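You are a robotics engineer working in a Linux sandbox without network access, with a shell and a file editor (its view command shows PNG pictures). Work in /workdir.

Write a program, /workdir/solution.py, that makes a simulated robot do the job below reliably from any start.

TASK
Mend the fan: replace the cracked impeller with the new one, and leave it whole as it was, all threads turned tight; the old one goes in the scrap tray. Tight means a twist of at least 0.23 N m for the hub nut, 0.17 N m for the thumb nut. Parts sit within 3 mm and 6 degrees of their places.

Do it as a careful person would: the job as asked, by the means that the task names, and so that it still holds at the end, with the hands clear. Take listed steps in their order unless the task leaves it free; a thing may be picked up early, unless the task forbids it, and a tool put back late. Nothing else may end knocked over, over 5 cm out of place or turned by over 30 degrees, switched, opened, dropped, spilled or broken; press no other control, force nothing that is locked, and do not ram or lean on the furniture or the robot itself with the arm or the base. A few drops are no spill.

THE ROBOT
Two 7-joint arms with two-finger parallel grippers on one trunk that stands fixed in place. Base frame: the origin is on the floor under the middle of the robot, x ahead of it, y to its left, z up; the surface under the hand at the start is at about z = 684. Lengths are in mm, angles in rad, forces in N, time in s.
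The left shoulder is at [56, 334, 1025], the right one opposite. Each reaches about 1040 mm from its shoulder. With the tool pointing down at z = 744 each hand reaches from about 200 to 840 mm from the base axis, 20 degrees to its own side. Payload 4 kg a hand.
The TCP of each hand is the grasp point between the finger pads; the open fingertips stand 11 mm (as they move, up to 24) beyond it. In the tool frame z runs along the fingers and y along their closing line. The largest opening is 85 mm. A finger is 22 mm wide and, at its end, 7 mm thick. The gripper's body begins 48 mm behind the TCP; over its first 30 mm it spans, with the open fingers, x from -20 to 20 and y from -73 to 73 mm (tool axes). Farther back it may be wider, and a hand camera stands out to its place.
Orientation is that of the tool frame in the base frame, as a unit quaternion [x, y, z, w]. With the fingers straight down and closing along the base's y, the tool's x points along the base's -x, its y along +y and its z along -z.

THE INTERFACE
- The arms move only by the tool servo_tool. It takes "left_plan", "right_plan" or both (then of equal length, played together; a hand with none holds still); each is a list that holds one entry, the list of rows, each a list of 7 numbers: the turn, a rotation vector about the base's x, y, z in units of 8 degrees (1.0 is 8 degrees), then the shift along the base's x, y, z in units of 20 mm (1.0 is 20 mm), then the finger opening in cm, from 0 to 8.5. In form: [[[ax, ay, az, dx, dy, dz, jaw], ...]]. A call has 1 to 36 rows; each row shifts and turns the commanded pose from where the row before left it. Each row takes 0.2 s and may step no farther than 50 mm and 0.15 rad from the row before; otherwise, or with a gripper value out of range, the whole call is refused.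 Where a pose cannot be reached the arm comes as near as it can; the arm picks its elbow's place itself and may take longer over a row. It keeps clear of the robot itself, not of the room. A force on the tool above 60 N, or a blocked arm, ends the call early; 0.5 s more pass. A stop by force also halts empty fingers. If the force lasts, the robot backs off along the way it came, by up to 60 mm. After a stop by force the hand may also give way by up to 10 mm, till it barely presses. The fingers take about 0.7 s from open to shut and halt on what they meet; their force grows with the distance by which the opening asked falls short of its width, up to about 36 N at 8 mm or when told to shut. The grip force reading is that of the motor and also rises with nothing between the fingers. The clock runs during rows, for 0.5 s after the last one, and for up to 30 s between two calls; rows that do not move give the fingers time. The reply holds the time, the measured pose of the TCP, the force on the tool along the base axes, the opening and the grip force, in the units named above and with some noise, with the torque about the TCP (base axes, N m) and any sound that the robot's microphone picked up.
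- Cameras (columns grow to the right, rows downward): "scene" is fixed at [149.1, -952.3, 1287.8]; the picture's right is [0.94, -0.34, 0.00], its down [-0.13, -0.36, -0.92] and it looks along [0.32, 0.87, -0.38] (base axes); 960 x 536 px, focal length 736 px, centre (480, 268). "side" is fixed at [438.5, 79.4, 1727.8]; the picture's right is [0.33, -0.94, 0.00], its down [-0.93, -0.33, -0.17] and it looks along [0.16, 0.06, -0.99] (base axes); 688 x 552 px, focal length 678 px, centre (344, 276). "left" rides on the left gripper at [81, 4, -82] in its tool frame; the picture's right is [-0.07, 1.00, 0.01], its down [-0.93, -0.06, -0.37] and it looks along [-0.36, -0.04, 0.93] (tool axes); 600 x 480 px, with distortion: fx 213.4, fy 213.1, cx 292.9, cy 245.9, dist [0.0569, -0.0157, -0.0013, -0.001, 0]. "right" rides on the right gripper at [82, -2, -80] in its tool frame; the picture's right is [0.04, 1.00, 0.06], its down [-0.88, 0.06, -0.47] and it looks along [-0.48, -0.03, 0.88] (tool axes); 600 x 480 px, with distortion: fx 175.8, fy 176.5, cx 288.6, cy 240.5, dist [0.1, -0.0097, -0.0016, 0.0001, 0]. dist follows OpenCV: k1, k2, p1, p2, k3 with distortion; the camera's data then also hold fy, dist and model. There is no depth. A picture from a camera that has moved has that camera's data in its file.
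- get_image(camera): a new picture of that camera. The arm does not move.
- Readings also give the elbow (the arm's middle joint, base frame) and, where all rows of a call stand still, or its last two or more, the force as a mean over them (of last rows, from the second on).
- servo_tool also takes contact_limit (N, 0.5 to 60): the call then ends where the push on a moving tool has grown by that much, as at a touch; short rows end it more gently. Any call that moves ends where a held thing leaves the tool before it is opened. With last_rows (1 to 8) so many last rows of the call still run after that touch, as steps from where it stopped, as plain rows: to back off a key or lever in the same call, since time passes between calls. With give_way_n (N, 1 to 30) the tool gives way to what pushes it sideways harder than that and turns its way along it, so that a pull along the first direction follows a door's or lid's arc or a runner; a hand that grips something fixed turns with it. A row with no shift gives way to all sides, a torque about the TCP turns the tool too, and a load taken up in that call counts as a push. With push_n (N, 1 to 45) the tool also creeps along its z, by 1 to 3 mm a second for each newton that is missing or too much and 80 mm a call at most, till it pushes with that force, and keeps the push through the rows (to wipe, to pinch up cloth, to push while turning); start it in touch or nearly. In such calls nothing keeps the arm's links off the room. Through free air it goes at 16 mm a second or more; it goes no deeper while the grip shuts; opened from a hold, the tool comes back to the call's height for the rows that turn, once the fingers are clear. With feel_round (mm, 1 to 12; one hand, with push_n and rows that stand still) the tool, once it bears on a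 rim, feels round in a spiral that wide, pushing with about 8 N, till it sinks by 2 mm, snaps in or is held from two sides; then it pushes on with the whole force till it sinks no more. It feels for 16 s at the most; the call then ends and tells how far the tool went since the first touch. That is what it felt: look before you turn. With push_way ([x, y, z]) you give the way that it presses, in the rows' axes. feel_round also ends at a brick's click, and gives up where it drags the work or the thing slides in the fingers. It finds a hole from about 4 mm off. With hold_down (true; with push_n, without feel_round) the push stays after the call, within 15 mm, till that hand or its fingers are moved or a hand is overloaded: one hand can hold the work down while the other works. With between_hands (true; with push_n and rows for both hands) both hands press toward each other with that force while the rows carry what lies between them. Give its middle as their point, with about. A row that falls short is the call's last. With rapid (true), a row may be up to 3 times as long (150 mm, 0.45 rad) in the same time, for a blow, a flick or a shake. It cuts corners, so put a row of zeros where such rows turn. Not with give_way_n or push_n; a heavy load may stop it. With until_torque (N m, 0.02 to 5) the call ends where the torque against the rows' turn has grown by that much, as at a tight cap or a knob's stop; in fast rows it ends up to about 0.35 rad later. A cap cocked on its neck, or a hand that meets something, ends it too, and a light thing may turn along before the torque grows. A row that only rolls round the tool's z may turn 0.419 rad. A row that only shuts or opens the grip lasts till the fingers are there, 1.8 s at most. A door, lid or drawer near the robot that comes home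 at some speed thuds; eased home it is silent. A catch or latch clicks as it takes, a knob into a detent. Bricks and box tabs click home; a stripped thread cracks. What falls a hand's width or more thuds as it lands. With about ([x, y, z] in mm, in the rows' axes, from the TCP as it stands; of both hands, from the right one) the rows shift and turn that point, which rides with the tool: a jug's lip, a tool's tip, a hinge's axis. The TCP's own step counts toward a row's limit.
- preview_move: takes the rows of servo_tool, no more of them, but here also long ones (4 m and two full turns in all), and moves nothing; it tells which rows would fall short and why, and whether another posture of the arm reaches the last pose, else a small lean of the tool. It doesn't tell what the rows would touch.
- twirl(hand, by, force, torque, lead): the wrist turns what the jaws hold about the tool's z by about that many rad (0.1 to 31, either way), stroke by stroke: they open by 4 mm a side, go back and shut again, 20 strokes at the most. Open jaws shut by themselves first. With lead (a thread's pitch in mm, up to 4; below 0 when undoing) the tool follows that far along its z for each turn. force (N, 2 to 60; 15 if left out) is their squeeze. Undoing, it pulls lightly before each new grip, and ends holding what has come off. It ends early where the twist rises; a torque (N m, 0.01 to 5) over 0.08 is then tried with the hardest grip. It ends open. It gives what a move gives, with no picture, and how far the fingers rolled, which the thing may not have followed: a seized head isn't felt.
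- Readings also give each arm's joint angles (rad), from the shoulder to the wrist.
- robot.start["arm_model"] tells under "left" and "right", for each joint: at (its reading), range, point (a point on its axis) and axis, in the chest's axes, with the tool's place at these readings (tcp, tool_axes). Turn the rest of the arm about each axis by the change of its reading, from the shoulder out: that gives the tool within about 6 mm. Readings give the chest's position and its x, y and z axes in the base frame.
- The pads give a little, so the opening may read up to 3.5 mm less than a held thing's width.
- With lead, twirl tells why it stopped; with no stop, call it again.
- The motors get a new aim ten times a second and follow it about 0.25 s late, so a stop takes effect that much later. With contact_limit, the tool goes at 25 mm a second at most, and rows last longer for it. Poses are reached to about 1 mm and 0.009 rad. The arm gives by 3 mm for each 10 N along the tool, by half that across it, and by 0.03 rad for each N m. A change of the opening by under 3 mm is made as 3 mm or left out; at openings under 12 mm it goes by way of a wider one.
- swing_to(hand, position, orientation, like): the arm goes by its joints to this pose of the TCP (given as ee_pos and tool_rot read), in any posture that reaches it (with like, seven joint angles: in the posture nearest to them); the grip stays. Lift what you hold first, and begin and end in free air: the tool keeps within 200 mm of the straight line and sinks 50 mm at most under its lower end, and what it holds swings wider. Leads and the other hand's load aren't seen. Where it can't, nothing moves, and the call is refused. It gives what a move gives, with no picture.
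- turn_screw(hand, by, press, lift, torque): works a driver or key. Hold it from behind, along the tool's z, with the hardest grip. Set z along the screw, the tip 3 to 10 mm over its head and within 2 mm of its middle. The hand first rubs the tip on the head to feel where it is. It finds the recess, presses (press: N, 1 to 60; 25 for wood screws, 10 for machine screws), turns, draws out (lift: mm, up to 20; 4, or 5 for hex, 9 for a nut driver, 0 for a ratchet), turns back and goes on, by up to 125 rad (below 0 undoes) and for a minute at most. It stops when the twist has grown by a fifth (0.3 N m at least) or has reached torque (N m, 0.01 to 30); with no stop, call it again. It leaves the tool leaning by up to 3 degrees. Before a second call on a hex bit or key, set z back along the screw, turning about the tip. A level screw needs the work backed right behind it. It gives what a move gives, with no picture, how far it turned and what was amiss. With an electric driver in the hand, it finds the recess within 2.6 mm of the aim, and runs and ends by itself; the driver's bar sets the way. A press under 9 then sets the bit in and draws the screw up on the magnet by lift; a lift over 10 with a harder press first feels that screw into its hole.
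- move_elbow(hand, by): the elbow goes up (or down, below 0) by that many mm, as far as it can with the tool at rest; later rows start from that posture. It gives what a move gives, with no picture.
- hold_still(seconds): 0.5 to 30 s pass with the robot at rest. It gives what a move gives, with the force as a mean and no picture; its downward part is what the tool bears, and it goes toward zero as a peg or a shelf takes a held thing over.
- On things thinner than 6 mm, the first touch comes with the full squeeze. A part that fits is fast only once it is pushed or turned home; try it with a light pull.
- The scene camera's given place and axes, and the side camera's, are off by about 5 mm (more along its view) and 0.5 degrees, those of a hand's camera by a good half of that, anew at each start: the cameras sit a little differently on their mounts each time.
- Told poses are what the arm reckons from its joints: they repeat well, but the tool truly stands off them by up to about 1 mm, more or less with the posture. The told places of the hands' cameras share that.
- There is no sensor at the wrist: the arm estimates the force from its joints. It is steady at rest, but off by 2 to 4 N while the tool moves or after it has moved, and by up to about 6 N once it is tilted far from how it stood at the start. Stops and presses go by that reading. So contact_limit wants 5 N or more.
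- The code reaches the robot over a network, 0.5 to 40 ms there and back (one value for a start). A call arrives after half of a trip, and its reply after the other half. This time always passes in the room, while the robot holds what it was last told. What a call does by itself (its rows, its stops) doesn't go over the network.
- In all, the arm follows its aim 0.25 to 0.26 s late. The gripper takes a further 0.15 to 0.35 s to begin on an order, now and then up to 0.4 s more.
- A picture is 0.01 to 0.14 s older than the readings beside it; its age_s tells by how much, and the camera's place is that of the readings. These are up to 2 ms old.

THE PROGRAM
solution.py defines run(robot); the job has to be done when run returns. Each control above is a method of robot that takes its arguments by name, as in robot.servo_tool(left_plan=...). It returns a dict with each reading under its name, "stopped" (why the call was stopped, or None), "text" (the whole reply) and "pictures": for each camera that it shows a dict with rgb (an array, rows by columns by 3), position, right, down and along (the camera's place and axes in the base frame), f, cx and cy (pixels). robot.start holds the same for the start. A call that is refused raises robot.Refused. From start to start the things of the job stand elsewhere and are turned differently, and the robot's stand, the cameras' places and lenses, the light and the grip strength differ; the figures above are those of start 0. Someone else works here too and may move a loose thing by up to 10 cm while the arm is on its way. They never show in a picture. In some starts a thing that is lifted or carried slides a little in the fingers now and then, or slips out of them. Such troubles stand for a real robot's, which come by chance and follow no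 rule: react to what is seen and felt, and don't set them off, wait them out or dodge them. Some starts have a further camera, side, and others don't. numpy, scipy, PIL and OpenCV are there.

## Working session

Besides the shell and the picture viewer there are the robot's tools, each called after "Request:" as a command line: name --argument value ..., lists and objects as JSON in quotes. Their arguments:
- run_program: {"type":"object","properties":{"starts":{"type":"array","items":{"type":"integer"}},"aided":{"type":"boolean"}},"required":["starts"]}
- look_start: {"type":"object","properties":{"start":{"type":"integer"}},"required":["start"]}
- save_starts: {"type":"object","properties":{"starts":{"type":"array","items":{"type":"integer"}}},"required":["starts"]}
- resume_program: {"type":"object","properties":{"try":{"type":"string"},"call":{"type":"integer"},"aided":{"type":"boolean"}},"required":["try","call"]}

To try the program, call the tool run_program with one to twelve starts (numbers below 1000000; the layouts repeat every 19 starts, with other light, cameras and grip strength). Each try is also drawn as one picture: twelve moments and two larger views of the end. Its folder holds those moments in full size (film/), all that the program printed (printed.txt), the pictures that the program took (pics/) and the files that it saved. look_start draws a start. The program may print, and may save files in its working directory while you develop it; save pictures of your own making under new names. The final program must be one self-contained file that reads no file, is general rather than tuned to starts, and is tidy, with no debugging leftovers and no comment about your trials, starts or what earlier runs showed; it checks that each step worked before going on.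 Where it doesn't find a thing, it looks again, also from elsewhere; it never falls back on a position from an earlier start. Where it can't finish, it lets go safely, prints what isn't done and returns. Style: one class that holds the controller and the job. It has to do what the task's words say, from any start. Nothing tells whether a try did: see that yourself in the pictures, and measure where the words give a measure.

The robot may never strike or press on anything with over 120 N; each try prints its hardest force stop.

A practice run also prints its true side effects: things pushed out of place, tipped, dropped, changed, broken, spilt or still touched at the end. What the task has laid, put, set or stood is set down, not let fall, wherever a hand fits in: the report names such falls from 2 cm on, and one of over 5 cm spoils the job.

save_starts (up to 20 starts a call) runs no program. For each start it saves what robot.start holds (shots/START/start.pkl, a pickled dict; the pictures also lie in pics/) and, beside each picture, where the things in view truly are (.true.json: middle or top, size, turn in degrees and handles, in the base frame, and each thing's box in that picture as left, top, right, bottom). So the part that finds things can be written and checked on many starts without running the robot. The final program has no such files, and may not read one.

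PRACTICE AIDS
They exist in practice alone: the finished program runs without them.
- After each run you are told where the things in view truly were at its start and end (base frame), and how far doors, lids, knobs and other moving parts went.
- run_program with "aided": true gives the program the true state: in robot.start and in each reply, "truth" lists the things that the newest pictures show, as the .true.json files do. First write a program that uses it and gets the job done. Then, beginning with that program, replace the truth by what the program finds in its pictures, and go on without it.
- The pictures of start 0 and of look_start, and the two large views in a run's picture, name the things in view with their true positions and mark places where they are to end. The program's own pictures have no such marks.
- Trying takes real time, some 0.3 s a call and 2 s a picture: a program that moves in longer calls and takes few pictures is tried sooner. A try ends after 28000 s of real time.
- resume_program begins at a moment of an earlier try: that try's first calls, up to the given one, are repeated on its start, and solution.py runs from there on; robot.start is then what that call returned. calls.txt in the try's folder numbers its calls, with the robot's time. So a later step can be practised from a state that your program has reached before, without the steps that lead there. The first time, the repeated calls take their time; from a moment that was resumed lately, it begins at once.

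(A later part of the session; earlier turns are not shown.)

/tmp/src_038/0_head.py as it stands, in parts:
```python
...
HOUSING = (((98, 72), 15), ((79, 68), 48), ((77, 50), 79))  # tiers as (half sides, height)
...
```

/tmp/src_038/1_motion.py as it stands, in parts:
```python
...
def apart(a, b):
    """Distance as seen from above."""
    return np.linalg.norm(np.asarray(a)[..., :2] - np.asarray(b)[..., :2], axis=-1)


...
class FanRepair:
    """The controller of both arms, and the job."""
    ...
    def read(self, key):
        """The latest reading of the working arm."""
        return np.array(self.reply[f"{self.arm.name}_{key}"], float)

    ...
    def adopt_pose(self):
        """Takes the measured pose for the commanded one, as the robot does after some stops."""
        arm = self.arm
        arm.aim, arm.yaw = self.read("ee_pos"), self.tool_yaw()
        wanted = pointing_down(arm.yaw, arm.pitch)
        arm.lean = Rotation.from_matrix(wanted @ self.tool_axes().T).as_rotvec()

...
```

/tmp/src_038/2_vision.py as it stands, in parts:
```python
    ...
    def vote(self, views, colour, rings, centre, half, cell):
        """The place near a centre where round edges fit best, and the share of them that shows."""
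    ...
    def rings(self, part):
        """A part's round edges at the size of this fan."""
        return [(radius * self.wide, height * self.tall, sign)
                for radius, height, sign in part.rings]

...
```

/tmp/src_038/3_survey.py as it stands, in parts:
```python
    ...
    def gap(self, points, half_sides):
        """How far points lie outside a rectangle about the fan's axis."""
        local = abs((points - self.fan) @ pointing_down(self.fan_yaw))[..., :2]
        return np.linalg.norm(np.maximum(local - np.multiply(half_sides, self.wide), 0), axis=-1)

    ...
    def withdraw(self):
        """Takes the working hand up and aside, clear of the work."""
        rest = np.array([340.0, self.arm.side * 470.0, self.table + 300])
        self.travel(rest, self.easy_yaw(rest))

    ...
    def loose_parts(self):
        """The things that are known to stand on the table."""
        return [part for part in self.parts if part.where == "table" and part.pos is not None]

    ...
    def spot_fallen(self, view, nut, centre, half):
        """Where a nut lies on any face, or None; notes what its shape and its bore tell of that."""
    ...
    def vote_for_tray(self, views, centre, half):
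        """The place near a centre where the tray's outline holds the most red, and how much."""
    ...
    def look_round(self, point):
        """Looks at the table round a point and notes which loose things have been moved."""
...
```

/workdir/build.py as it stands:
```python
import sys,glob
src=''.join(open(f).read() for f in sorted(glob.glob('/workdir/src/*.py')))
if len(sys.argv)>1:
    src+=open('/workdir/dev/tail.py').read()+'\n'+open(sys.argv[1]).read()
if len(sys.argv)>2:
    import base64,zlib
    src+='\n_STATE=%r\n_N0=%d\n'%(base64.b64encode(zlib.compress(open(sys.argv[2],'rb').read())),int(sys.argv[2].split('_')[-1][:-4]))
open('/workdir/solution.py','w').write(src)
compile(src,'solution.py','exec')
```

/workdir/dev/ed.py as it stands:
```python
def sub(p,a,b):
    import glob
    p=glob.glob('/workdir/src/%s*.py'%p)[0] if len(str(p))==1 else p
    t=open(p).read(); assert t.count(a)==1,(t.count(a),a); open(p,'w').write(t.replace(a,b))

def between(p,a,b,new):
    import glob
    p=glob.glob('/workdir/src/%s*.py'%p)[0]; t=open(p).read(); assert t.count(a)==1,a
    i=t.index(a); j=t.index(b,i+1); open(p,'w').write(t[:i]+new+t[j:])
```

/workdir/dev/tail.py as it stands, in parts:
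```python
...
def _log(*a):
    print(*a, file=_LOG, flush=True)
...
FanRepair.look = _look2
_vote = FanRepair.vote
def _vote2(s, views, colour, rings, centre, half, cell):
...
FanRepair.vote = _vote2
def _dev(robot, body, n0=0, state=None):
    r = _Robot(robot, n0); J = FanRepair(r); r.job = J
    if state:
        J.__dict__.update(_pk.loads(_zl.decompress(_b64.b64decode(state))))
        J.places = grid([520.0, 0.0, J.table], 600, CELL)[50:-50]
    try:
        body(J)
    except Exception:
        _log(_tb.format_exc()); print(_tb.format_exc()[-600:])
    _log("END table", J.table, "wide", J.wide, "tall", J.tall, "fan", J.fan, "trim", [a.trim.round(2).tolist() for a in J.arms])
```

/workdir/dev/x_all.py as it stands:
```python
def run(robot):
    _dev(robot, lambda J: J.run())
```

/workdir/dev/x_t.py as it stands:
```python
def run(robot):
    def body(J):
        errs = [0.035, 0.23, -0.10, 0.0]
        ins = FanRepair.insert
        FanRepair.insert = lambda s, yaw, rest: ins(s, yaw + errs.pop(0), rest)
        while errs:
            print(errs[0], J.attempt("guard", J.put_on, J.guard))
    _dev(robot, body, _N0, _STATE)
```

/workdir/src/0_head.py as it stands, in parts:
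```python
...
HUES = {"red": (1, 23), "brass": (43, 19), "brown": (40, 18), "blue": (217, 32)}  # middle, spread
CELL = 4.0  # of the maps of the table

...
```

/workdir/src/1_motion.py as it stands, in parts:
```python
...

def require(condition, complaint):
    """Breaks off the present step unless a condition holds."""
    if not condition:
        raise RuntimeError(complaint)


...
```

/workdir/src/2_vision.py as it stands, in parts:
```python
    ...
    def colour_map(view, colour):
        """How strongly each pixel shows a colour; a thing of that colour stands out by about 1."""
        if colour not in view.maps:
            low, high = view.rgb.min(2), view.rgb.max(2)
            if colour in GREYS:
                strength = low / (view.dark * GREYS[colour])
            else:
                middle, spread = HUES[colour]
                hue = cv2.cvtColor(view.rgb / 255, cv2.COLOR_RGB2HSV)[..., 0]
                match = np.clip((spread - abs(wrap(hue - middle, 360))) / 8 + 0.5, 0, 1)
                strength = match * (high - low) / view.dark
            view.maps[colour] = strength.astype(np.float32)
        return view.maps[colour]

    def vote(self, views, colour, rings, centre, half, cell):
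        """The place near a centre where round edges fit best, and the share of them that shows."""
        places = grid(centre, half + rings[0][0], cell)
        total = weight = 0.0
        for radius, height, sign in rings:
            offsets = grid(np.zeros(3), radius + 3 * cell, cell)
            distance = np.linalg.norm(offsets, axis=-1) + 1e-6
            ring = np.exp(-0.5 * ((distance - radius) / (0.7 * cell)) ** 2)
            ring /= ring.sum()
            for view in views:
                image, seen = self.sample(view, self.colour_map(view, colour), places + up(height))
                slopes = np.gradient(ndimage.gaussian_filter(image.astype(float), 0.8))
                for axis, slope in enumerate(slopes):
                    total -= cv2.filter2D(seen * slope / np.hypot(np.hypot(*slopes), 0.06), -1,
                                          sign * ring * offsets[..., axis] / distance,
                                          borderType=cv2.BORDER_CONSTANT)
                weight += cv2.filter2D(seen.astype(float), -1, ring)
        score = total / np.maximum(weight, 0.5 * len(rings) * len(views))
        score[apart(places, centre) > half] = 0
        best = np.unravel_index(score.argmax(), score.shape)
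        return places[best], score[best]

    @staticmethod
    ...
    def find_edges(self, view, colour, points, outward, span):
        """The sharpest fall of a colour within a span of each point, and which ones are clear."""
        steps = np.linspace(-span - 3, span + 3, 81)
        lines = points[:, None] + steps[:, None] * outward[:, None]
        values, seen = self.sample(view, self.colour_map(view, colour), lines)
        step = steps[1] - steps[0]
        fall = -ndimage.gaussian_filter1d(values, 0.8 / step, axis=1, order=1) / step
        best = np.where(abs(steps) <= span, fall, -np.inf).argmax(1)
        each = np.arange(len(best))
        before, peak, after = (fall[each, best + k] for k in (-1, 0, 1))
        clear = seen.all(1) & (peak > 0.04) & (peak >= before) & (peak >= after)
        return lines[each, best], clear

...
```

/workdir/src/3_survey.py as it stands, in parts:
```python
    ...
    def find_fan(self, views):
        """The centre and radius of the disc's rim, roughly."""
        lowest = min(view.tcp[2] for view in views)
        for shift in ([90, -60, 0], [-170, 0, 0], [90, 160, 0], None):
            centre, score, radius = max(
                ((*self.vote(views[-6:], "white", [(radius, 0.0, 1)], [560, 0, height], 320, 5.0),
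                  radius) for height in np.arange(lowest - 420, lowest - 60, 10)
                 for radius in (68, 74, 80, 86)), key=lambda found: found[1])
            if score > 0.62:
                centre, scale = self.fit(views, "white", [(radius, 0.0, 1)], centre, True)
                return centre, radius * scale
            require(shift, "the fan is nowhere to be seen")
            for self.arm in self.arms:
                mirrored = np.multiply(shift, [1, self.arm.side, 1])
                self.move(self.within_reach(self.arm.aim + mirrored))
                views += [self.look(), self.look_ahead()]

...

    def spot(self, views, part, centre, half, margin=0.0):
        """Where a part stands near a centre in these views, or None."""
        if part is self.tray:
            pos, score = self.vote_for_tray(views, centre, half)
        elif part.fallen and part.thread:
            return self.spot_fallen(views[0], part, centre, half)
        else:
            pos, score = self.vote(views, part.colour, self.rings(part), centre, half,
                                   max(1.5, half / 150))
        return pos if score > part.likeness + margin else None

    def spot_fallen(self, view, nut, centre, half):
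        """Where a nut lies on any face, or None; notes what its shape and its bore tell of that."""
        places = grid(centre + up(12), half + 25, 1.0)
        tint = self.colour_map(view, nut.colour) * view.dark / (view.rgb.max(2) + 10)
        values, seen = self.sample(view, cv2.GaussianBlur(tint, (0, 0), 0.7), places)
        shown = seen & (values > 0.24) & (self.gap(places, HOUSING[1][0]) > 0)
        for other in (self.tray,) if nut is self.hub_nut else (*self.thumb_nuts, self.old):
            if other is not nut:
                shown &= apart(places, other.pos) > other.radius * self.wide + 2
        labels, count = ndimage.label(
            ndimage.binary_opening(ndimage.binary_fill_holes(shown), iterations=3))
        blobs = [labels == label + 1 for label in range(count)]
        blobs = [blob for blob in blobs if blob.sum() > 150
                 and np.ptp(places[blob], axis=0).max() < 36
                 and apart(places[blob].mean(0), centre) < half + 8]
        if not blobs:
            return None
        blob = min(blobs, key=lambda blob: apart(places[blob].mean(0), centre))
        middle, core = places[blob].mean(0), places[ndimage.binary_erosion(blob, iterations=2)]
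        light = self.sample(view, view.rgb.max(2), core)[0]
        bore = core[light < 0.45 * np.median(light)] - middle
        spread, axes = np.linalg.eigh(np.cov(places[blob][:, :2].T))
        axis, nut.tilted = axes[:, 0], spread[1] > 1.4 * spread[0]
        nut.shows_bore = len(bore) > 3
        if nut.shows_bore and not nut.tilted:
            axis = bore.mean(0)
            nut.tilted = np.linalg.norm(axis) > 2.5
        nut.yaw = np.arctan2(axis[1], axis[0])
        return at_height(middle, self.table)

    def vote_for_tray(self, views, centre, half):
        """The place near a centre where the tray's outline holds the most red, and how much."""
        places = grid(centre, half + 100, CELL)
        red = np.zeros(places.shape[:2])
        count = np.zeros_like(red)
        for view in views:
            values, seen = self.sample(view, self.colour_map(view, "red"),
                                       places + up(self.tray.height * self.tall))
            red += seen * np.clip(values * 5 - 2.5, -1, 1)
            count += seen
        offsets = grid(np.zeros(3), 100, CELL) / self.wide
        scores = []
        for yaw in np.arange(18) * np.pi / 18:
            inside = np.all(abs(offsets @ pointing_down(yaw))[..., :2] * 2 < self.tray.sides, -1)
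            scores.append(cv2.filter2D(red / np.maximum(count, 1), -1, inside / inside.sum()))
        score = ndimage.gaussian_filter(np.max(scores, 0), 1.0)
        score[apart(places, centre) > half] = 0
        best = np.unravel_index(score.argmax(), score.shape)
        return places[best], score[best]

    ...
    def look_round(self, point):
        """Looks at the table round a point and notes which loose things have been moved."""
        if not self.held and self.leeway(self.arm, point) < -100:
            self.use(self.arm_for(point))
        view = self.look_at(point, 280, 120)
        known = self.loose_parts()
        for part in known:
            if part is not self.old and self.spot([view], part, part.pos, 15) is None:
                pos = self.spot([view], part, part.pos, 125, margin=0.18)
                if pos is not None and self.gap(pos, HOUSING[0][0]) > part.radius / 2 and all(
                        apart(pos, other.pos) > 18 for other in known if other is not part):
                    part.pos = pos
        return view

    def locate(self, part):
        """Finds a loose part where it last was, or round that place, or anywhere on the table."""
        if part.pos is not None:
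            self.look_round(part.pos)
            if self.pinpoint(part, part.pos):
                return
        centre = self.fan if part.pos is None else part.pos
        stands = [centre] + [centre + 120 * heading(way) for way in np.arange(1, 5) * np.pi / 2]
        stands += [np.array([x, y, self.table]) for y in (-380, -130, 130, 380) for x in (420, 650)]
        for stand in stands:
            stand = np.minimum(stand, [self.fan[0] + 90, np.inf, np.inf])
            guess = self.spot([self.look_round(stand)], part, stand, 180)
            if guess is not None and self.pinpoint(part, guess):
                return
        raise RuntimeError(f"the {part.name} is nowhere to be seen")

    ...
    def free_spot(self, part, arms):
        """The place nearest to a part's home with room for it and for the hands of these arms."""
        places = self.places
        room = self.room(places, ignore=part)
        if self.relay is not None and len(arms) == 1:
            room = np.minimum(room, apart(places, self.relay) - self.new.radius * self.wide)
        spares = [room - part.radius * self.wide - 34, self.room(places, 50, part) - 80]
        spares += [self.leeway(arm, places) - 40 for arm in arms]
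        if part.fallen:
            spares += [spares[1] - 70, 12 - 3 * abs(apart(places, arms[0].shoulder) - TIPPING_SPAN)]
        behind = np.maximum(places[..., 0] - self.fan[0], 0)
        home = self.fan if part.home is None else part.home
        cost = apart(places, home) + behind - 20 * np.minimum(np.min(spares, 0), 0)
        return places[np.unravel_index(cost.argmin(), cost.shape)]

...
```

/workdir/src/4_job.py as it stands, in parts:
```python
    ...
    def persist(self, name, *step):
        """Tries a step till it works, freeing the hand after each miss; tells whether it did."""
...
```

```bash
cd /workdir && python3 - <<'E'
exec(open('dev/ed.py').read())
sub(1,'def require(condition','''def peak(places, score):
    """The place of a grid that has the highest score, and that score."""
    best = np.unravel_index(score.argmax(), score.shape)
    return places[best], score[best]


def require(condition''')
sub(2,'''"""The place near a centre where round edges fit best, and the share of them that shows."""''','''"""Places round a centre, and for each the share of these round edges that shows there."""''')
sub(2,'''        score[apart(places, centre) > half] = 0
        best = np.unravel_index(score.argmax(), score.shape)
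        return places[best], score[best]
''','''        return places, score * (apart(places, centre) <= half)
''')
sub(2,'before, peak, after = (','before, crest, after = (')
sub(2,'(peak > 0.04) & (peak >= before) & (peak >= after)','(crest > 0.04) & (crest >= before) & (crest >= after)')
sub(3,'''"""The place near a centre where the tray's outline holds the most red, and how much."""''','''"""Places round a centre, and for each how much red the tray's outline holds there."""''')
sub(3,'''        score[apart(places, centre) > half] = 0
        best = np.unravel_index(score.argmax(), score.shape)
        return places[best], score[best]
''','''        return places, score * (apart(places, centre) <= half)
''')
between(3,'            centre, score, radius = max(','            if score > 0.62','''            fits = [(*peak(*self.vote(views[-6:], "white", [(radius, 0.0, 1)],
                                      [560, 0, height], 320, 5.0)), radius)
                    for height in np.arange(lowest - 420, lowest - 60, 10)
                    for radius in (68, 74, 80, 86)]
            centre, score, radius = max(fits, key=lambda found: found[1])
''')
between(3,'    def spot(self','    def spot_fallen','''    def unclaimed(self, part, points):
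        """Which points lie off the fan and off the loose things that could pass for a part."""
        free = self.gap(points, HOUSING[1][0]) > (0 if part.fallen else part.radius / 2)
        for other in self.loose_parts():
            if other is not part and any({part.colour, other.colour} <= kin for kin in LOOKALIKES):
                radius = other.radius if part.fallen else min(other.radius, 55)
                free &= apart(points, other.pos) > radius * self.wide + 2
        return free

    def spot(self, views, part, centre, half, margin=0.0):
        """Where a part stands near a centre in these views, or None."""
        if part.fallen and part.thread:
            return self.spot_fallen(views[0], part, centre, half)
        if part is self.tray:
            places, score = self.vote_for_tray(views, centre, half)
        else:
            places, score = self.vote(views, part.colour, self.rings(part), centre, half,
                                      max(1.5, half / 150))
        if part.where == "table":
            score *= self.unclaimed(part, places)
        pos, likeness = peak(places, score)
        return pos if likeness > part.likeness + margin else None

''')
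between(3,'        shown = seen & (values > 0.24)','        labels, count','''        shown = seen & (values > 0.24) & self.unclaimed(nut, places)
''')
between(3,'        known = self.loose_parts()','        return view\n\n    def locate','''        known = self.loose_parts()
        for part in known:
            if part is not self.old and self.spot([view], part, part.pos, 15) is None:
                pos = self.spot([view], part, part.pos, 125, margin=0.18)
                others = [other for other in known if other is not part]
                if pos is not None and all(apart(pos, other.pos) > 18 for other in others):
                    part.pos = pos
''')
sub(3,'return places[np.unravel_index(cost.argmin(), cost.shape)]','return peak(places, -cost)[0]')
sub(0,'CELL = 4.0','LOOKALIKES = ({"red"}, {"brass", "brown"}, {"white", "grey"})\nCELL = 4.0')
t=open('dev/tail.py').read()
i=t.index('_vote = FanRepair.vote'); j=t.index('def _dev(')
t=t[:i]+'''_peak = peak; _last = [None]
def peak(places, score):
    _last[0] = _peak(places, score); return _last[0]
_spot = FanRepair.spot
def _spot2(s, views, part, *a, **k):
    _last[0] = None
    r = _spot(s, views, part, *a, **k)
    if _last[0]: _log("  vote", part.colour, _last[0][0], "%.2f" % _last[0][1])
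    return r
FanRepair.spot = _spot2
'''+t[j:]
open('dev/tail.py','w').write(t)
open('dev/x_t.py','w').write('''def run(robot):
    def body(J):
        J.arm = J.arms[0]; J.adopt_pose(); J.arm = J.arms[1]; J.adopt_pose(); J.arm.jaw = 6.
        for n in J.thumb_nuts: print(J.persist("nut", J.screw_on, n))
        print(J.persist("disc", J.put_on, J.disc)); J.withdraw()
    _dev(robot, body, _N0, _STATE)
''')
E
python3 build.py dev/x_t.py runs/038_start137/state_456.pkl
```

```text
(no output)
```

Request:
resume_program --try "038_start137" --call 456 --aided true

```text
start 137: the program ran to its end; ended at 1338 s after 212 calls; force stops 0; side effects: none; picture: runs/039_start137/film.png
truly, at the start (base frame, mm): new impeller middle [436.0, 120.0, 818.0], turned -145.0 degrees; finger guard middle [639.0, 3.0, 900.0], turned -84.0 degrees; thumb nut middle [631.0, 74.0, 891.0], turned -84.0 degrees; thumb nut middle [646.0, -68.0, 891.0], turned -84.0 degrees; front disc middle [639.0, 3.0, 908.0], turned -84.0 degrees; cracked impeller middle [640.0, 3.0, 867.0], turned -84.0 degrees; scrap tray top [684.0, -240.0, 808.0], turned -89.0 degrees
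truly, at the end (base frame, mm): new impeller middle [639.0, 2.0, 867.0], turned -135.0 degrees; finger guard middle [638.0, 4.0, 900.0], turned -84.0 degrees; hub nut middle [639.0, 3.0, 891.0], turned 146.0 degrees; thumb nut middle [631.0, 74.0, 891.0], turned 112.0 degrees; front disc middle [639.0, 3.0, 908.0], turned -84.0 degrees; cracked impeller middle [685.0, -242.0, 822.0], turned 180.0 degrees; scrap tray top [684.0, -240.0, 808.0], turned -89.0 degrees
True
True
True
```

```bash
cd /workdir && head -40 runs/039_start137/log.txt | cut -c1-150
```

```text
> screw_on [thumb nut]  #456
> start_thread [thumb nut]  #456
> pick [thumb nut]  #456
> locate [thumb nut]  #456
> look_round [[ 551.9 -191.7  803.5]]  #456
      #457 922s r servo [ 510.9 -200.8  999.2] yaw -164.7 F [-0.2 -0.3  1.1] Mz -0.17 w 6.1 0.1 j7 -0.223 j5 0.244  
      #458 924s r servo [ 510.6 -201.   999.2] yaw -164.7 F [-0.2 -0.3  1. ] Mz -0.19 w 85.3 0.0 j7 -0.223 j5 0.244  
      #459 PIC
  vote white [539.9 132.6 803.5] 0.00
  vote white [430.4  23.1 803.5] 0.00
  vote brass [ 541.4 -196.2  803.5] 0.01
  vote brass [ 496.4 -268.2  803.5] 0.56
  vote brass [446.7 181.5 803.5] 0.00
  vote brass [364.2 202.5 803.5] 0.00
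  vote red [ 682.6 -241.8  803.5] 0.12
  vote red [ 682.6 -241.8  803.5] 0.12
< look_round view
> pinpoint [thumb nut,[ 551.9 -191.7  803.5]]  #459
      #460 926s r servo [ 468.4 -212.8  876.3] yaw -164.7 F [0.9 0.  1. ] Mz 0.07 w 85.3 0.1 j7 -0.302 j5 0.309  
      #461 927s r servo [ 468.6 -212.9  876.8] yaw -164.7 F [1.  0.  1.1] Mz 0.06 w 85.3 0.1 j7 -0.3 j5 0.309  
      #462 PIC
  vote brass [ 548.9 -206.7  803.5] 0.01
< pinpoint False
  CMP thumb nut [ 551.9 -191.7  803.5] err [57.9 79.3  0.5] yaw 146.2 115.0 tilt 0
> look_round [[ 551.9 -191.7  803.5]]  #462
      #463 929s r servo [ 512.  -201.8  998.7] yaw -164.7 F [-1.3 -0.2  1.1] Mz 0.03 w 85.3 0.0 j7 -0.22 j5 0.244  
      #464 931s r servo [ 511.3 -200.9  998.8] yaw -164.7 F [-0.8 -0.1  0.6] Mz -0.03 w 85.3 0.0 j7 -0.222 j5 0.243  
      #465 PIC
  vote white [539.9 132.6 803.5] 0.00
  vote white [430.4  23.1 803.5] 0.00
  vote brass [ 553.4 -205.2  803.5] 0.01
  vote brass [ 496.4 -268.2  803.5] 0.55
  vote brass [446.7 181.5 803.5] 0.00
  vote brass [382.2 276.  803.5] 0.00
  vote red [ 682.6 -241.8  803.5] 0.12
  vote red [ 682.6 -241.8  803.5] 0.12
< look_round view
  vote brass [ 496.4 -268.2  803.5] 0.55
> look_round [[551.9 -71.7 803.5]]  #465
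      #466 932s r servo [514.1 -89.1 998.8] yaw -152.2 F [-0.8 -1.   1.3] Mz 0.02 w 85.3 0.1 j7 -0.237 j5 0.304  
```

```bash
cd /workdir && python3 - <<'E'
exec(open('dev/ed.py').read())
sub(3,'guess = self.spot([self.look_round(stand)], part, stand, 180)','guess = self.spot([self.look_round(stand)], part, stand, 180, -0.3 * part.likeness)')
E
python3 build.py dev/x_all.py; rm -rf /tmp/src_040; cp -r src /tmp/src_040; awk 'length>100{print FILENAME":"FNR": "length}' src/*.py; n=$(grep -n "> put_on \[front" runs/038_start133/log.txt | head -1 | cut -d: -f1); sed -n "$n,+90p" runs/038_start133/log.txt | grep "HELD\|CMP\|>" | uniq | cut -c1-120 | head -40
```

```text
> put_on [front disc]  #597
> take_off [front disc]  #597
> pick [front disc]  #597
> locate [front disc]  #597
> look_round [[657.5 319.6 683.8]]  #597
> pinpoint [front disc,[657.5 319.6 683.8]]  #601
  CMP front disc [656.3 319.6 683.8] err [ 0.3 -0.4 -0.2] yaw -68.3 -68.0 tilt 0
          HELD front disc [-0.6 -0.3  0.2] tilt 0 yaw -68.0
> insert [2.800,733.002]  #627
          HELD front disc [-0.7  0.1 -0.5] tilt 1 yaw -64.0
          HELD front disc [ 0.3  0.9 -1.2] tilt 1 yaw -83.0
          HELD front disc [-0.7  0.4 -0.2] tilt 0 yaw -83.0
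          HELD front disc [-0.7  0.8 -0.3] tilt 0 yaw -82.0
          HELD front disc [-0.8  0.8  0.2] tilt 0 yaw -82.0
          HELD front disc [-0.6 -0.2  0.3] tilt 0 yaw -82.0
          HELD front disc [-0.5  0.6  0.2] tilt 0 yaw -82.0
> jiggle [[646.5 119.3 828.5],0]  #636
          HELD front disc [-0.9  0.1  0.4] tilt 0 yaw -83.0
          HELD front disc [0.1 0.6 0.2] tilt 0 yaw -82.0
          HELD front disc [-1.1  0.5  0.5] tilt 0 yaw -82.0
          HELD front disc [-0.8  0.6  0.3] tilt 0 yaw -82.0
> jiggle [[646.5 119.3 828.5],1]  #640
          HELD front disc [-0.6  0.2  0.4] tilt 0 yaw -82.0
          HELD front disc [-1.1  0.5  0.6] tilt 0 yaw -82.0
          HELD front disc [-1.   0.2  0.6] tilt 0 yaw -82.0
> jiggle [[646.5 119.3 828.5],2]  #644
          HELD front disc [-0.7  0.   0.5] tilt 0 yaw -81.0
          HELD front disc [-1.1  0.3  0.5] tilt 0 yaw -81.0
          HELD front disc [-0.8 -0.1  0.5] tilt 0 yaw -81.0
> recover [False]  #647
          HELD front disc [-0.8 -0.1  0.5] tilt 0 yaw -81.0
```

Request:
run_program --starts '[138,139,140,141,142,143,144,145,146,147,148,149]' --aided true

```text
start 138: the program ran to its end; ended at 1084 s after 556 calls; force stops 0; side effects: none; picture: runs/040_start138/film.png
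truly, at the start (base frame, mm): new impeller middle [456.0, -204.0, 777.0], turned -43.0 degrees; finger guard middle [550.0, 89.0, 846.0], turned -90.0 degrees; hub nut middle [550.0, 89.0, 838.0], turned -90.0 degrees; thumb nut middle [550.0, 160.0, 838.0], turned -90.0 degrees; thumb nut middle [549.0, 17.0, 838.0], turned -90.0 degrees; front disc middle [550.0, 89.0, 852.0], turned -90.0 degrees; cracked impeller middle [551.0, 89.0, 819.0], turned -90.0 degrees; scrap tray top [516.0, 394.0, 769.0], turned 69.0 degrees; scrap tray middle [516.0, 394.0, 779.0], turned 69.0 degrees
truly, at the end (base frame, mm): new impeller middle [551.0, 90.0, 819.0], turned -39.0 degrees; finger guard middle [549.0, 90.0, 846.0], turned -91.0 degrees; hub nut middle [550.0, 89.0, 838.0], turned -173.0 degrees; thumb nut middle [550.0, 160.0, 838.0], turned 163.0 degrees; thumb nut middle [549.0, 17.0, 838.0], turned -171.0 degrees; front disc middle [550.0, 89.0, 852.0], turned -90.0 degrees; cracked impeller middle [515.0, 392.0, 781.0], turned -56.0 degrees; scrap tray middle [516.0, 394.0, 779.0], turned 69.0 degrees
The fan is mended.

start 139: the program ran to its end; ended at 1453 s after 749 calls; force stops 0; side effects: none; picture: runs/040_start139/film.png
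truly, at the start (base frame, mm): new impeller middle [628.0, 253.0, 711.0], turned -160.0 degrees; finger guard middle [630.0, -54.0, 774.0], turned -95.0 degrees; hub nut middle [630.0, -54.0, 767.0], turned -95.0 degrees; thumb nut middle [635.0, 10.0, 767.0], turned -95.0 degrees; thumb nut middle [624.0, -117.0, 767.0], turned -95.0 degrees; front disc middle [630.0, -54.0, 780.0], turned -95.0 degrees; cracked impeller middle [631.0, -54.0, 749.0], turned -95.0 degrees; scrap tray top [657.0, -339.0, 703.0], turned -102.0 degrees; scrap tray middle [657.0, -339.0, 712.0], turned -102.0 degrees
truly, at the end (base frame, mm): new impeller middle [631.0, -54.0, 749.0], turned -95.0 degrees; finger guard middle [629.0, -53.0, 774.0], turned -95.0 degrees; hub nut middle [630.0, -54.0, 767.0], turned -145.0 degrees; thumb nut middle [635.0, 10.0, 767.0], turned -143.0 degrees; thumb nut middle [624.0, -117.0, 767.0], turned -112.0 degrees; front disc middle [630.0, -54.0, 780.0], turned -95.0 degrees; cracked impeller middle [658.0, -339.0, 714.0], turned -120.0 degrees; scrap tray top [657.0, -341.0, 703.0], turned -102.0 degrees
Trouble when trying to put the cracked impeller in the tray: the cracked impeller did not come up
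Trouble when trying to put the cracked impeller in the tray: the cracked impeller found no footing
Trouble when trying to fit the new impeller: the left arm was stopped: stopped in row 3 (left hand): the held thing left the tool; the commanded pose is now the measured one
Trouble when trying to fit the thumb nut: the fingers missed the thumb nut
The fan is mended.

start 140: the program ran to its end; ended at 1361 s after 674 calls; force stops 0; side effects: none; picture: runs/040_start140/film.png
truly, at the start (base frame, mm): new impeller middle [708.0, 284.0, 716.0], turned 82.0 degrees; finger guard middle [560.0, -66.0, 790.0], turned -92.0 degrees; hub nut middle [560.0, -66.0, 782.0], turned -92.0 degrees; thumb nut middle [562.0, -3.0, 782.0], turned -92.0 degrees; thumb nut middle [558.0, -130.0, 782.0], turned -92.0 degrees; front disc middle [560.0, -66.0, 797.0], turned -92.0 degrees; cracked impeller middle [561.0, -66.0, 761.0], turned -92.0 degrees; scrap tray top [586.0, -438.0, 708.0], turned -85.0 degrees; scrap tray middle [586.0, -438.0, 718.0], turned -85.0 degrees
truly, at the end (base frame, mm): new impeller middle [561.0, -66.0, 761.0], turned -40.0 degrees; finger guard middle [560.0, -66.0, 790.0], turned -92.0 degrees; hub nut middle [560.0, -66.0, 782.0], turned -63.0 degrees; thumb nut middle [562.0, -3.0, 782.0], turned -93.0 degrees; thumb nut middle [558.0, -130.0, 782.0], turned -78.0 degrees; front disc middle [560.0, -66.0, 797.0], turned -92.0 degrees; cracked impeller middle [589.0, -439.0, 720.0], turned -131.0 degrees; scrap tray top [586.0, -438.0, 708.0], turned -85.0 degrees; scrap tray middle [586.0, -438.0, 718.0], turned -85.0 degrees
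The fan is mended.

start 141: the program ran to its end; ended at 1273 s after 634 calls; force stops 0; side effects: none; picture: runs/040_start141/film.png
truly, at the start (base frame, mm): new impeller middle [632.0, -314.0, 728.0], turned -3.0 degrees; finger guard middle [571.0, -92.0, 803.0], turned -92.0 degrees; hub nut middle [571.0, -92.0, 795.0], turned -92.0 degrees; thumb nut middle [573.0, -24.0, 795.0], turned -92.0 degrees; thumb nut middle [569.0, -160.0, 795.0], turned -92.0 degrees; front disc middle [571.0, -92.0, 810.0], turned -92.0 degrees; cracked impeller middle [572.0, -92.0, 773.0], turned -92.0 degrees; scrap tray top [530.0, 151.0, 718.0], turned 23.0 degrees; scrap tray middle [530.0, 151.0, 730.0], turned 23.0 degrees
truly, at the end (base frame, mm): new impeller middle [570.0, -90.0, 773.0], turned 12.0 degrees; finger guard middle [570.0, -92.0, 803.0], turned -92.0 degrees; hub nut middle [571.0, -92.0, 795.0], turned 120.0 degrees; thumb nut middle [573.0, -24.0, 795.0], turned 84.0 degrees; thumb nut middle [569.0, -160.0, 795.0], turned 122.0 degrees; front disc middle [571.0, -92.0, 810.0], turned -92.0 degrees; cracked impeller middle [533.0, 152.0, 732.0], turned -71.0 degrees; scrap tray top [530.0, 151.0, 718.0], turned 23.0 degrees
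The fan is mended.

start 142: the program ran to its end; ended at 1334 s after 665 calls; force stops 0; side effects: none; picture: runs/040_start142/film.png
truly, at the start (base frame, mm): new impeller middle [565.0, -403.0, 799.0], turned 141.0 degrees; finger guard middle [671.0, -136.0, 881.0], turned -95.0 degrees; hub nut middle [671.0, -136.0, 871.0], turned -95.0 degrees; thumb nut middle [678.0, -65.0, 871.0], turned -95.0 degrees; thumb nut middle [665.0, -207.0, 871.0], turned -95.0 degrees; front disc middle [671.0, -136.0, 888.0], turned -95.0 degrees; cracked impeller middle [672.0, -136.0, 848.0], turned -95.0 degrees; scrap tray top [671.0, 78.0, 789.0], turned -117.0 degrees
truly, at the end (base frame, mm): new impeller middle [671.0, -138.0, 848.0], turned 163.0 degrees; finger guard middle [670.0, -135.0, 881.0], turned -95.0 degrees; hub nut middle [671.0, -136.0, 871.0], turned -139.0 degrees; thumb nut middle [665.0, -207.0, 871.0], turned -130.0 degrees; front disc middle [671.0, -136.0, 888.0], turned -95.0 degrees; cracked impeller middle [676.0, 79.0, 803.0], turned -135.0 degrees; scrap tray top [671.0, 78.0, 789.0], turned -117.0 degrees
The fan is mended.

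start 143: the program ran to its end; ended at 1309 s after 670 calls; force stops 0; side effects: none; picture: runs/040_start143/film.png
truly, at the start (base frame, mm): new impeller middle [526.0, -432.0, 665.0], turned -93.0 degrees; finger guard middle [520.0, -95.0, 726.0], turned -92.0 degrees; thumb nut middle [523.0, -33.0, 719.0], turned -92.0 degrees; thumb nut middle [518.0, -158.0, 719.0], turned -92.0 degrees; front disc middle [520.0, -95.0, 732.0], turned -92.0 degrees; cracked impeller middle [521.0, -95.0, 702.0], turned -92.0 degrees; scrap tray top [399.0, 276.0, 657.0], turned -12.0 degrees; scrap tray middle [399.0, 276.0, 666.0], turned -12.0 degrees; leaflet middle [795.0, -96.0, 769.0], turned -106.0 degrees
truly, at the end (base frame, mm): new impeller middle [521.0, -95.0, 702.0], turned -42.0 degrees; finger guard middle [520.0, -94.0, 726.0], turned -92.0 degrees; hub nut middle [520.0, -95.0, 719.0], turned 106.0 degrees; thumb nut middle [523.0, -33.0, 719.0], turned 21.0 degrees; thumb nut middle [518.0, -158.0, 719.0], turned 47.0 degrees; front disc middle [520.0, -95.0, 732.0], turned -92.0 degrees; cracked impeller middle [397.0, 278.0, 668.0], turned 20.0 degrees; scrap tray top [399.0, 276.0, 657.0], turned -12.0 degrees; scrap tray middle [399.0, 276.0, 666.0], turned -12.0 degrees
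The fan is mended.

start 144: the program ran to its end; ended at 1209 s after 606 calls; force stops 0; side effects: none; picture: runs/040_start144/film.png
truly, at the start (base frame, mm): new impeller middle [456.0, -267.0, 818.0], turned -45.0 degrees; finger guard middle [572.0, 52.0, 896.0], turned -93.0 degrees; hub nut middle [572.0, 52.0, 887.0], turned -93.0 degrees; thumb nut middle [576.0, 120.0, 887.0], turned -93.0 degrees; thumb nut middle [567.0, -17.0, 887.0], turned -93.0 degrees; front disc middle [572.0, 52.0, 903.0], turned -93.0 degrees; cracked impeller middle [573.0, 52.0, 865.0], turned -93.0 degrees; scrap tray top [664.0, 237.0, 808.0], turned -16.0 degrees; scrap tray middle [664.0, 237.0, 820.0], turned -16.0 degrees
truly, at the end (base frame, mm): new impeller middle [571.0, 52.0, 865.0], turned 61.0 degrees; finger guard middle [572.0, 51.0, 896.0], turned -93.0 degrees; hub nut middle [572.0, 52.0, 887.0], turned 132.0 degrees; thumb nut middle [576.0, 120.0, 887.0], turned 168.0 degrees; thumb nut middle [567.0, -17.0, 887.0], turned 158.0 degrees; front disc middle [572.0, 52.0, 903.0], turned -93.0 degrees; cracked impeller middle [664.0, 236.0, 822.0], turned -70.0 degrees; scrap tray top [664.0, 237.0, 808.0], turned -16.0 degrees
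The fan is mended.

start 145: the program ran to its end; ended at 1301 s after 675 calls; force stops 0; side effects: none; picture: runs/040_start145/film.png
truly, at the start (base frame, mm): new impeller middle [426.0, -5.0, 757.0], turned -105.0 degrees; finger guard middle [563.0, -96.0, 827.0], turned -91.0 degrees; thumb nut middle [564.0, -34.0, 819.0], turned -91.0 degrees; thumb nut middle [562.0, -158.0, 819.0], turned -91.0 degrees; front disc middle [563.0, -96.0, 833.0], turned -91.0 degrees; cracked impeller middle [564.0, -96.0, 799.0], turned -91.0 degrees; scrap tray top [588.0, -281.0, 748.0], turned -126.0 degrees; scrap tray middle [588.0, -281.0, 759.0], turned -126.0 degrees; leaflet middle [880.0, 10.0, 869.0], turned -91.0 degrees
truly, at the end (base frame, mm): new impeller middle [564.0, -96.0, 799.0], turned -144.0 degrees; finger guard middle [563.0, -96.0, 827.0], turned -91.0 degrees; thumb nut middle [564.0, -34.0, 819.0], turned 18.0 degrees; thumb nut middle [562.0, -158.0, 819.0], turned 35.0 degrees; front disc middle [563.0, -96.0, 833.0], turned -91.0 degrees; cracked impeller middle [588.0, -278.0, 761.0], turned -111.0 degrees; scrap tray top [588.0, -281.0, 748.0], turned -126.0 degrees; scrap tray middle [588.0, -281.0, 759.0], turned -126.0 degrees
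Trouble when trying to fit the guard: the guard did not go onto its seat
Trouble when trying to fit the thumb nut: the right arm was stopped: stopped in row 10 (right hand): the arm was blocked (hand on something outside); the commanded pose is now the measured one
Trouble when trying to free the hand: the right arm cannot rise
The fan is mended.

start 146: the program ran to its end; ended at 1263 s after 658 calls; force stops 0; side effects: none; picture: runs/040_start146/film.png
truly, at the start (base frame, mm): new impeller middle [523.0, -357.0, 631.0], turned -128.0 degrees; finger guard middle [601.0, -1.0, 694.0], turned -91.0 degrees; hub nut middle [601.0, -1.0, 686.0], turned -91.0 degrees; thumb nut middle [603.0, 64.0, 687.0], turned -91.0 degrees; thumb nut middle [600.0, -67.0, 687.0], turned -91.0 degrees; front disc middle [601.0, -1.0, 699.0], turned -91.0 degrees; cracked impeller middle [602.0, -1.0, 669.0], turned -91.0 degrees; scrap tray top [541.0, 364.0, 623.0], turned -52.0 degrees; scrap tray middle [541.0, 364.0, 632.0], turned -52.0 degrees
truly, at the end (base frame, mm): new impeller middle [601.0, -1.0, 669.0], turned 62.0 degrees; finger guard middle [600.0, 0.0, 694.0], turned -91.0 degrees; hub nut middle [601.0, -1.0, 686.0], turned -133.0 degrees; thumb nut middle [600.0, -67.0, 687.0], turned -126.0 degrees; front disc middle [601.0, -1.0, 699.0], turned -91.0 degrees; cracked impeller middle [543.0, 364.0, 634.0], turned -56.0 degrees; scrap tray top [541.0, 364.0, 623.0], turned -52.0 degrees; scrap tray middle [541.0, 364.0, 632.0], turned -52.0 degrees
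The fan is mended.

start 147: the program ran to its end; ended at 1343 s after 691 calls; force stops 0; side effects: none; picture: runs/040_start147/film.png
truly, at the start (base frame, mm): new impeller middle [568.0, 248.0, 815.0], turned -24.0 degrees; finger guard middle [543.0, 88.0, 889.0], turned -84.0 degrees; hub nut middle [543.0, 88.0, 881.0], turned -84.0 degrees; thumb nut middle [536.0, 157.0, 881.0], turned -84.0 degrees; thumb nut middle [551.0, 19.0, 881.0], turned -84.0 degrees; front disc middle [543.0, 88.0, 896.0], turned -84.0 degrees; cracked impeller middle [544.0, 88.0, 859.0], turned -84.0 degrees; scrap tray top [678.0, -232.0, 806.0], turned -70.0 degrees
truly, at the end (base frame, mm): new impeller middle [543.0, 87.0, 859.0], turned 122.0 degrees; finger guard middle [542.0, 89.0, 889.0], turned -84.0 degrees; hub nut middle [543.0, 88.0, 881.0], turned 128.0 degrees; thumb nut middle [551.0, 19.0, 881.0], turned 173.0 degrees; front disc middle [543.0, 88.0, 896.0], turned -84.0 degrees; cracked impeller middle [683.0, -229.0, 819.0], turned 166.0 degrees; scrap tray top [678.0, -232.0, 806.0], turned -70.0 degrees
Trouble when trying to fit the new impeller: the left arm was stopped: stopped in row 1 (left hand): the held thing left the tool; the commanded pose is now the measured one
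The fan is mended.

start 148: the program ran to its end; ended at 1105 s after 627 calls; force stops 0; side effects: none; picture: runs/040_start148/film.png
truly, at the start (base frame, mm): new impeller middle [627.0, -148.0, 666.0], turned 52.0 degrees; finger guard middle [589.0, 109.0, 733.0], turned -86.0 degrees; hub nut middle [589.0, 109.0, 725.0], turned -86.0 degrees; thumb nut middle [585.0, 175.0, 725.0], turned -86.0 degrees; thumb nut middle [594.0, 43.0, 725.0], turned -86.0 degrees; front disc middle [589.0, 109.0, 739.0], turned -86.0 degrees; cracked impeller middle [590.0, 109.0, 706.0], turned -86.0 degrees; scrap tray top [603.0, 328.0, 658.0], turned -114.0 degrees; scrap tray middle [603.0, 328.0, 667.0], turned -114.0 degrees
truly, at the end (base frame, mm): new impeller middle [590.0, 108.0, 706.0], turned -132.0 degrees; finger guard middle [455.0, -100.0, 672.0], turned -106.0 degrees; hub nut middle [589.0, 109.0, 725.0], turned 149.0 degrees; thumb nut middle [438.0, 20.0, 661.0], turned 136.0 degrees; thumb nut middle [575.0, -76.0, 661.0], turned 148.0 degrees; front disc middle [424.0, 264.0, 692.0], turned -62.0 degrees; cracked impeller middle [606.0, 329.0, 669.0], turned -63.0 degrees; scrap tray top [604.0, 328.0, 658.0], turned -114.0 degrees; scrap tray middle [604.0, 328.0, 667.0], turned -114.0 degrees
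Trouble when trying to fit the guard: the guard did not go onto its seat
Trouble when trying to fit the guard: the guard did not go onto its seat
Trouble when trying to fit the guard: the guard did not go onto its seat
Trouble when trying to fit the guard: the guard did not go onto its seat
Trouble when trying to fit the guard: the guard did not go onto its seat
Not done: fit the guard; fit the thumb nut; fit the thumb nut; fit the front disc

start 149: the program ran to its end; ended at 1268 s after 652 calls; force stops 0; side effects: none; picture: runs/040_start149/film.png
truly, at the start (base frame, mm): new impeller middle [577.0, 214.0, 702.0], turned 94.0 degrees; finger guard middle [614.0, 36.0, 766.0], turned -91.0 degrees; hub nut middle [614.0, 36.0, 759.0], turned -91.0 degrees; thumb nut middle [615.0, 99.0, 759.0], turned -91.0 degrees; thumb nut middle [614.0, -27.0, 759.0], turned -91.0 degrees; front disc middle [614.0, 36.0, 772.0], turned -91.0 degrees; cracked impeller middle [615.0, 36.0, 740.0], turned -91.0 degrees; scrap tray top [455.0, -137.0, 694.0], turned -73.0 degrees; scrap tray middle [455.0, -137.0, 703.0], turned -73.0 degrees
truly, at the end (base frame, mm): new impeller middle [614.0, 36.0, 740.0], turned 64.0 degrees; finger guard middle [613.0, 37.0, 766.0], turned -91.0 degrees; hub nut middle [614.0, 36.0, 759.0], turned -41.0 degrees; thumb nut middle [614.0, -27.0, 759.0], turned -46.0 degrees; front disc middle [614.0, 36.0, 772.0], turned -91.0 degrees; cracked impeller middle [456.0, -137.0, 705.0], turned -112.0 degrees; scrap tray top [455.0, -137.0, 694.0], turned -73.0 degrees
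Trouble when trying to fit the thumb nut: the fingers missed the thumb nut
The fan is mended.
```

```bash
cd /workdir && f=runs/040_start148/log.txt; grep "END\|feel_height" $f | cut -c1-220; grep -A12 "> measure_studs" $f | grep CMP; grep "CMP" $f | cut -c1-120; n=$(grep -n "> put_on \[guard" $f | head -1 | cut -d: -f1); sed -n "$((n+24)),+42p" $f | cut -c1-170
```

```text
> feel_height [[589.5 108.5 774.6],14]  #31
< feel_height 777.237
> feel_height [[432.  108.  653.3],30]  #37
< feel_height 654.037
> feel_height [[588.6 106.3 732.7],9]  #391
< feel_height 732.437
END table 654.0370621035954 wide 1.0014929847148455 tall 0.9848121502797765 fan [588.6 106.3 654. ] trim [[1.1, 5.9, -2.66, 2.55, 0.07, 7.2], [-1.18, 2.51, 0.0, 0.0, 0.0, 0.0]]
  CMP thumb nut [593.   40.3 718.5] err [-1.  -2.7 -0.5] yaw 0.0 -86.0 tilt 0
  CMP new impeller [ 628.2 -147.9  654. ] err [1.2 0.1 0. ] yaw 0.6 52.0 tilt 0
  CMP new impeller [ 628.2 -147.9  654. ] err [1.2 0.1 0. ] yaw 0.6 52.0 tilt 0
  CMP thumb nut [593.   40.3 718.5] err [-1.  -2.7 -0.5] yaw 0.0 -86.0 tilt 0
  CMP thumb nut [584.2 172.2 718.5] err [-0.8 -2.8 -0.5] yaw 0.0 -86.0 tilt 0
  CMP scrap tray [605.5 328.5 654. ] err [2.5 0.5 0. ] yaw 0.0 -114.0 tilt 0
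  CMP new impeller [ 628.  -147.9  654. ] err [1.  0.1 0. ] yaw -102.3 52.0 tilt 0
  CMP new impeller [435.  107.1 654. ] err [-1.   0.1  0. ] yaw 26.6 -174.0 tilt 0
  CMP hub nut [380.7  33.8 654. ] err [-2.3 -2.2  0. ] yaw 49.0 151.0 tilt 0
  CMP guard [ 455.5 -104.6  654. ] err [ 0.5 -0.6  0. ] yaw -114.9 -110.0 tilt 0
  CMP guard [ 455.9 -101.1  654. ] err [-0.1 -1.1  0. ] yaw -113.6 -109.0 tilt 0
  CMP guard [ 456.1 -101.3  654. ] err [ 0.1 -0.3  0. ] yaw -112.6 -108.0 tilt 0
  CMP guard [ 455.7 -100.4  654. ] err [ 0.7 -0.4  0. ] yaw -112.3 -108.0 tilt 0
  CMP guard [ 455.9 -102.1  654. ] err [ 0.9 -1.1  0. ] yaw -111.5 -107.0 tilt 0
      #407 755s l servo [ 455.9 -105.1  727.7] yaw 132.5 F [0.2 0.2 0.3] Mz -0.08 w 35.4 0.0 j7 -0.003 j5 0.005  
      #408 756s l servo [ 455.9 -105.2  718.6] yaw 132.5 F [ 0.3 -0.4  0.4] Mz 0.07 w 35.4 0.0 j7 -0.003 j5 0.005 {'contact_limit': 20} 
      #409 757s l servo [ 455.8 -105.1  718.6] yaw 132.5 F [ 0.3 -0.4  0.4] Mz 0.06 w 35.4 0.0 j7 -0.003 j5 0.005  
      #410 758s l servo [ 455.8 -105.1  718.7] yaw 132.5 F [ 0.3 -0.5  0.5] Mz 0.06 w 35.4 0.0 j7 -0.003 j5 0.005  
      #411 758s l servo [ 455.4 -103.9  718.8] yaw 132.1 F [ 0.4 -0.4  0.2] Mz -0.02 w 35.4 0.1 j7 0.002 j5 0.007  
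      #412 760s l servo [ 455.4 -103.9  718.5] yaw 132.1 F [ 0.3 -0.3  0.3] Mz -0.02 w 35.4 0.0 j7 0.002 j5 0.007  
      #413 760s l servo [ 455.6 -104.3  718.9] yaw 132.1 F [ 0.5  0.1 -0.4] Mz -0.03 w 35.4 0.1 j7 0.003 j5 0.007  
      #414 762s l servo [ 455.6 -104.4  703.6] yaw 132.1 F [0.1 0.4 1.7] Mz -0.02 w 35.4 0.1 j7 0.002 j5 0.007 {'contact_limit': 6.0} 
      #415 764s l servo [ 455.6 -104.5  703.6] yaw 132.1 F [-0.1  0.3  1.6] Mz -0.02 w 23.5 59.8 j7 0.002 j5 0.007  
      #416 765s l servo [ 455.7 -104.5  716.1] yaw 132.1 F [0.7 0.1 1. ] Mz -0.19 w 23.5 59.8 j7 0.002 j5 0.007 {'contact_limit': 12} 
          HELD guard [-0.7  0.5 -0.5] tilt 0 yaw -110.0
> insert [2.806,715.095]  #416
      #417 766s l servo [ 455.4 -105.   714.9] yaw 160.9 F [ 0.1 -0.2 -0.7] Mz -0.03 w 23.5 59.9 j7 -0.403 j5 -0.134  
          HELD guard [-0.4  0.  -0.3] tilt 0 yaw -82.0
      #418 769s l servo [588.8 107.  794.1] yaw 160.7 F [ 0.5 -0.3 -0.4] Mz 0.0 w 23.5 59.4 j7 0.014 j5 -0.106  
          HELD guard [-0.8  0.  -0.5] tilt 0 yaw -82.0
      #419 770s l servo [588.6 106.5 794.9] yaw 160.7 F [ 0.5 -0.6 -0.4] Mz 0.01 w 23.5 59.7 j7 0.014 j5 -0.106  
          HELD guard [-0.6  0.5 -0.3] tilt 0 yaw -82.0
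      #420 771s l servo [588.7 106.5 784.5] yaw 160.7 F [ 1.1 -0.6  0.3] Mz 0.12 w 23.5 59.3 j7 0.016 j5 -0.108 {'contact_limit': 6.0} 
          HELD guard [-0.7  0.5  0.1] tilt 0 yaw -82.0
      #421 772s l servo [588.7 106.5 784.8] yaw 160.7 F [ 1.1 -0.6  0.4] Mz 0.12 w 23.5 60.2 j7 0.016 j5 -0.108  
          HELD guard [-0.7  0.5 -0.2] tilt 0 yaw -82.0
      #422 774s l servo [589.3 106.4 780.1] yaw 160.7 F [ 1.4 -0.3  1. ] Mz 0.06 w 23.5 59.9 j7 0.016 j5 -0.108 {'contact_limit': 6.0} TOUCH
          HELD guard [-0.3  0.6 -0.5] tilt 0 yaw -82.0
      #423 775s l servo [589.1 106.5 780.2] yaw 160.7 F [0.7 0.5 0.5] Mz 0.0 w 23.5 59.5 j7 0.016 j5 -0.106 {'contact_limit': 6.0} TOUCH
          HELD guard [-0.1  0.5 -0.6] tilt 0 yaw -82.0
      #424 776s l servo [589.1 106.6 780.2] yaw 160.7 F [0.6 0.4 0.4] Mz -0.01 w 23.5 59.3 j7 0.017 j5 -0.108  
          HELD guard [-0.1  0.4 -0.6] tilt 0 yaw -82.0
> jiggle [[588.6 106.3 785.4],0]  #424
      #425 782s l servo [589.2 106.5 780.1] yaw 160.7 F [-1.1  0.7  5.8] Mz 0.04 w 23.5 59.8 j7 0.014 j5 -0.106  
          HELD guard [-0.2  0.5 -0.5] tilt 0 yaw -82.0
      #426 784s l servo [590.  107.1 779.9] yaw 160.8 F [0.2 0.  0.8] Mz 0.03 w 23.5 59.6 j7 0.017 j5 -0.106 {'contact_limit': 6.0} TOUCH
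          HELD guard [-1.  -0.1 -0.3] tilt 0 yaw -82.0
      #427 785s l servo [590.1 107.1 779.9] yaw 160.8 F [-0.6 -0.2  1.1] Mz -0.05 w 23.5 59.8 j7 0.016 j5 -0.106 {'contact_limit': 6.0} TOUCH
          HELD guard [-1.1 -0.1 -0.3] tilt 0 yaw -82.0
      #428 786s l servo [590. 107. 780.] yaw 160.8 F [-0.6 -0.5  0.4] Mz -0.05 w 23.5 59.6 j7 0.016 j5 -0.105  
          HELD guard [-1.   0.  -0.4] tilt 0 yaw -82.0
> jiggle [[588.6 106.3 785.4],1]  #428
      #429 792s l servo [588.9 106.7 779.8] yaw 160.9 F [0.3 0.2 4.3] Mz 0.03 w 23.5 60.0 j7 0.009 j5 -0.103  
          HELD guard [ 0.1  0.3 -0.2] tilt 0 yaw -81.0
      #430 794s l servo [588.9 107.2 779.8] yaw 160.9 F [0.5 0.5 1.9] Mz -0.03 w 23.5 59.6 j7 0.01 j5 -0.103 {'contact_limit': 6.0} TOUCH
          HELD guard [ 0.1 -0.2 -0.2] tilt 0 yaw -81.0
      #431 795s l servo [588.8 107.  779.9] yaw 160.9 F [0.2 0.1 1.5] Mz -0.1 w 23.5 59.2 j7 0.01 j5 -0.103 {'contact_limit': 6.0} TOUCH
```

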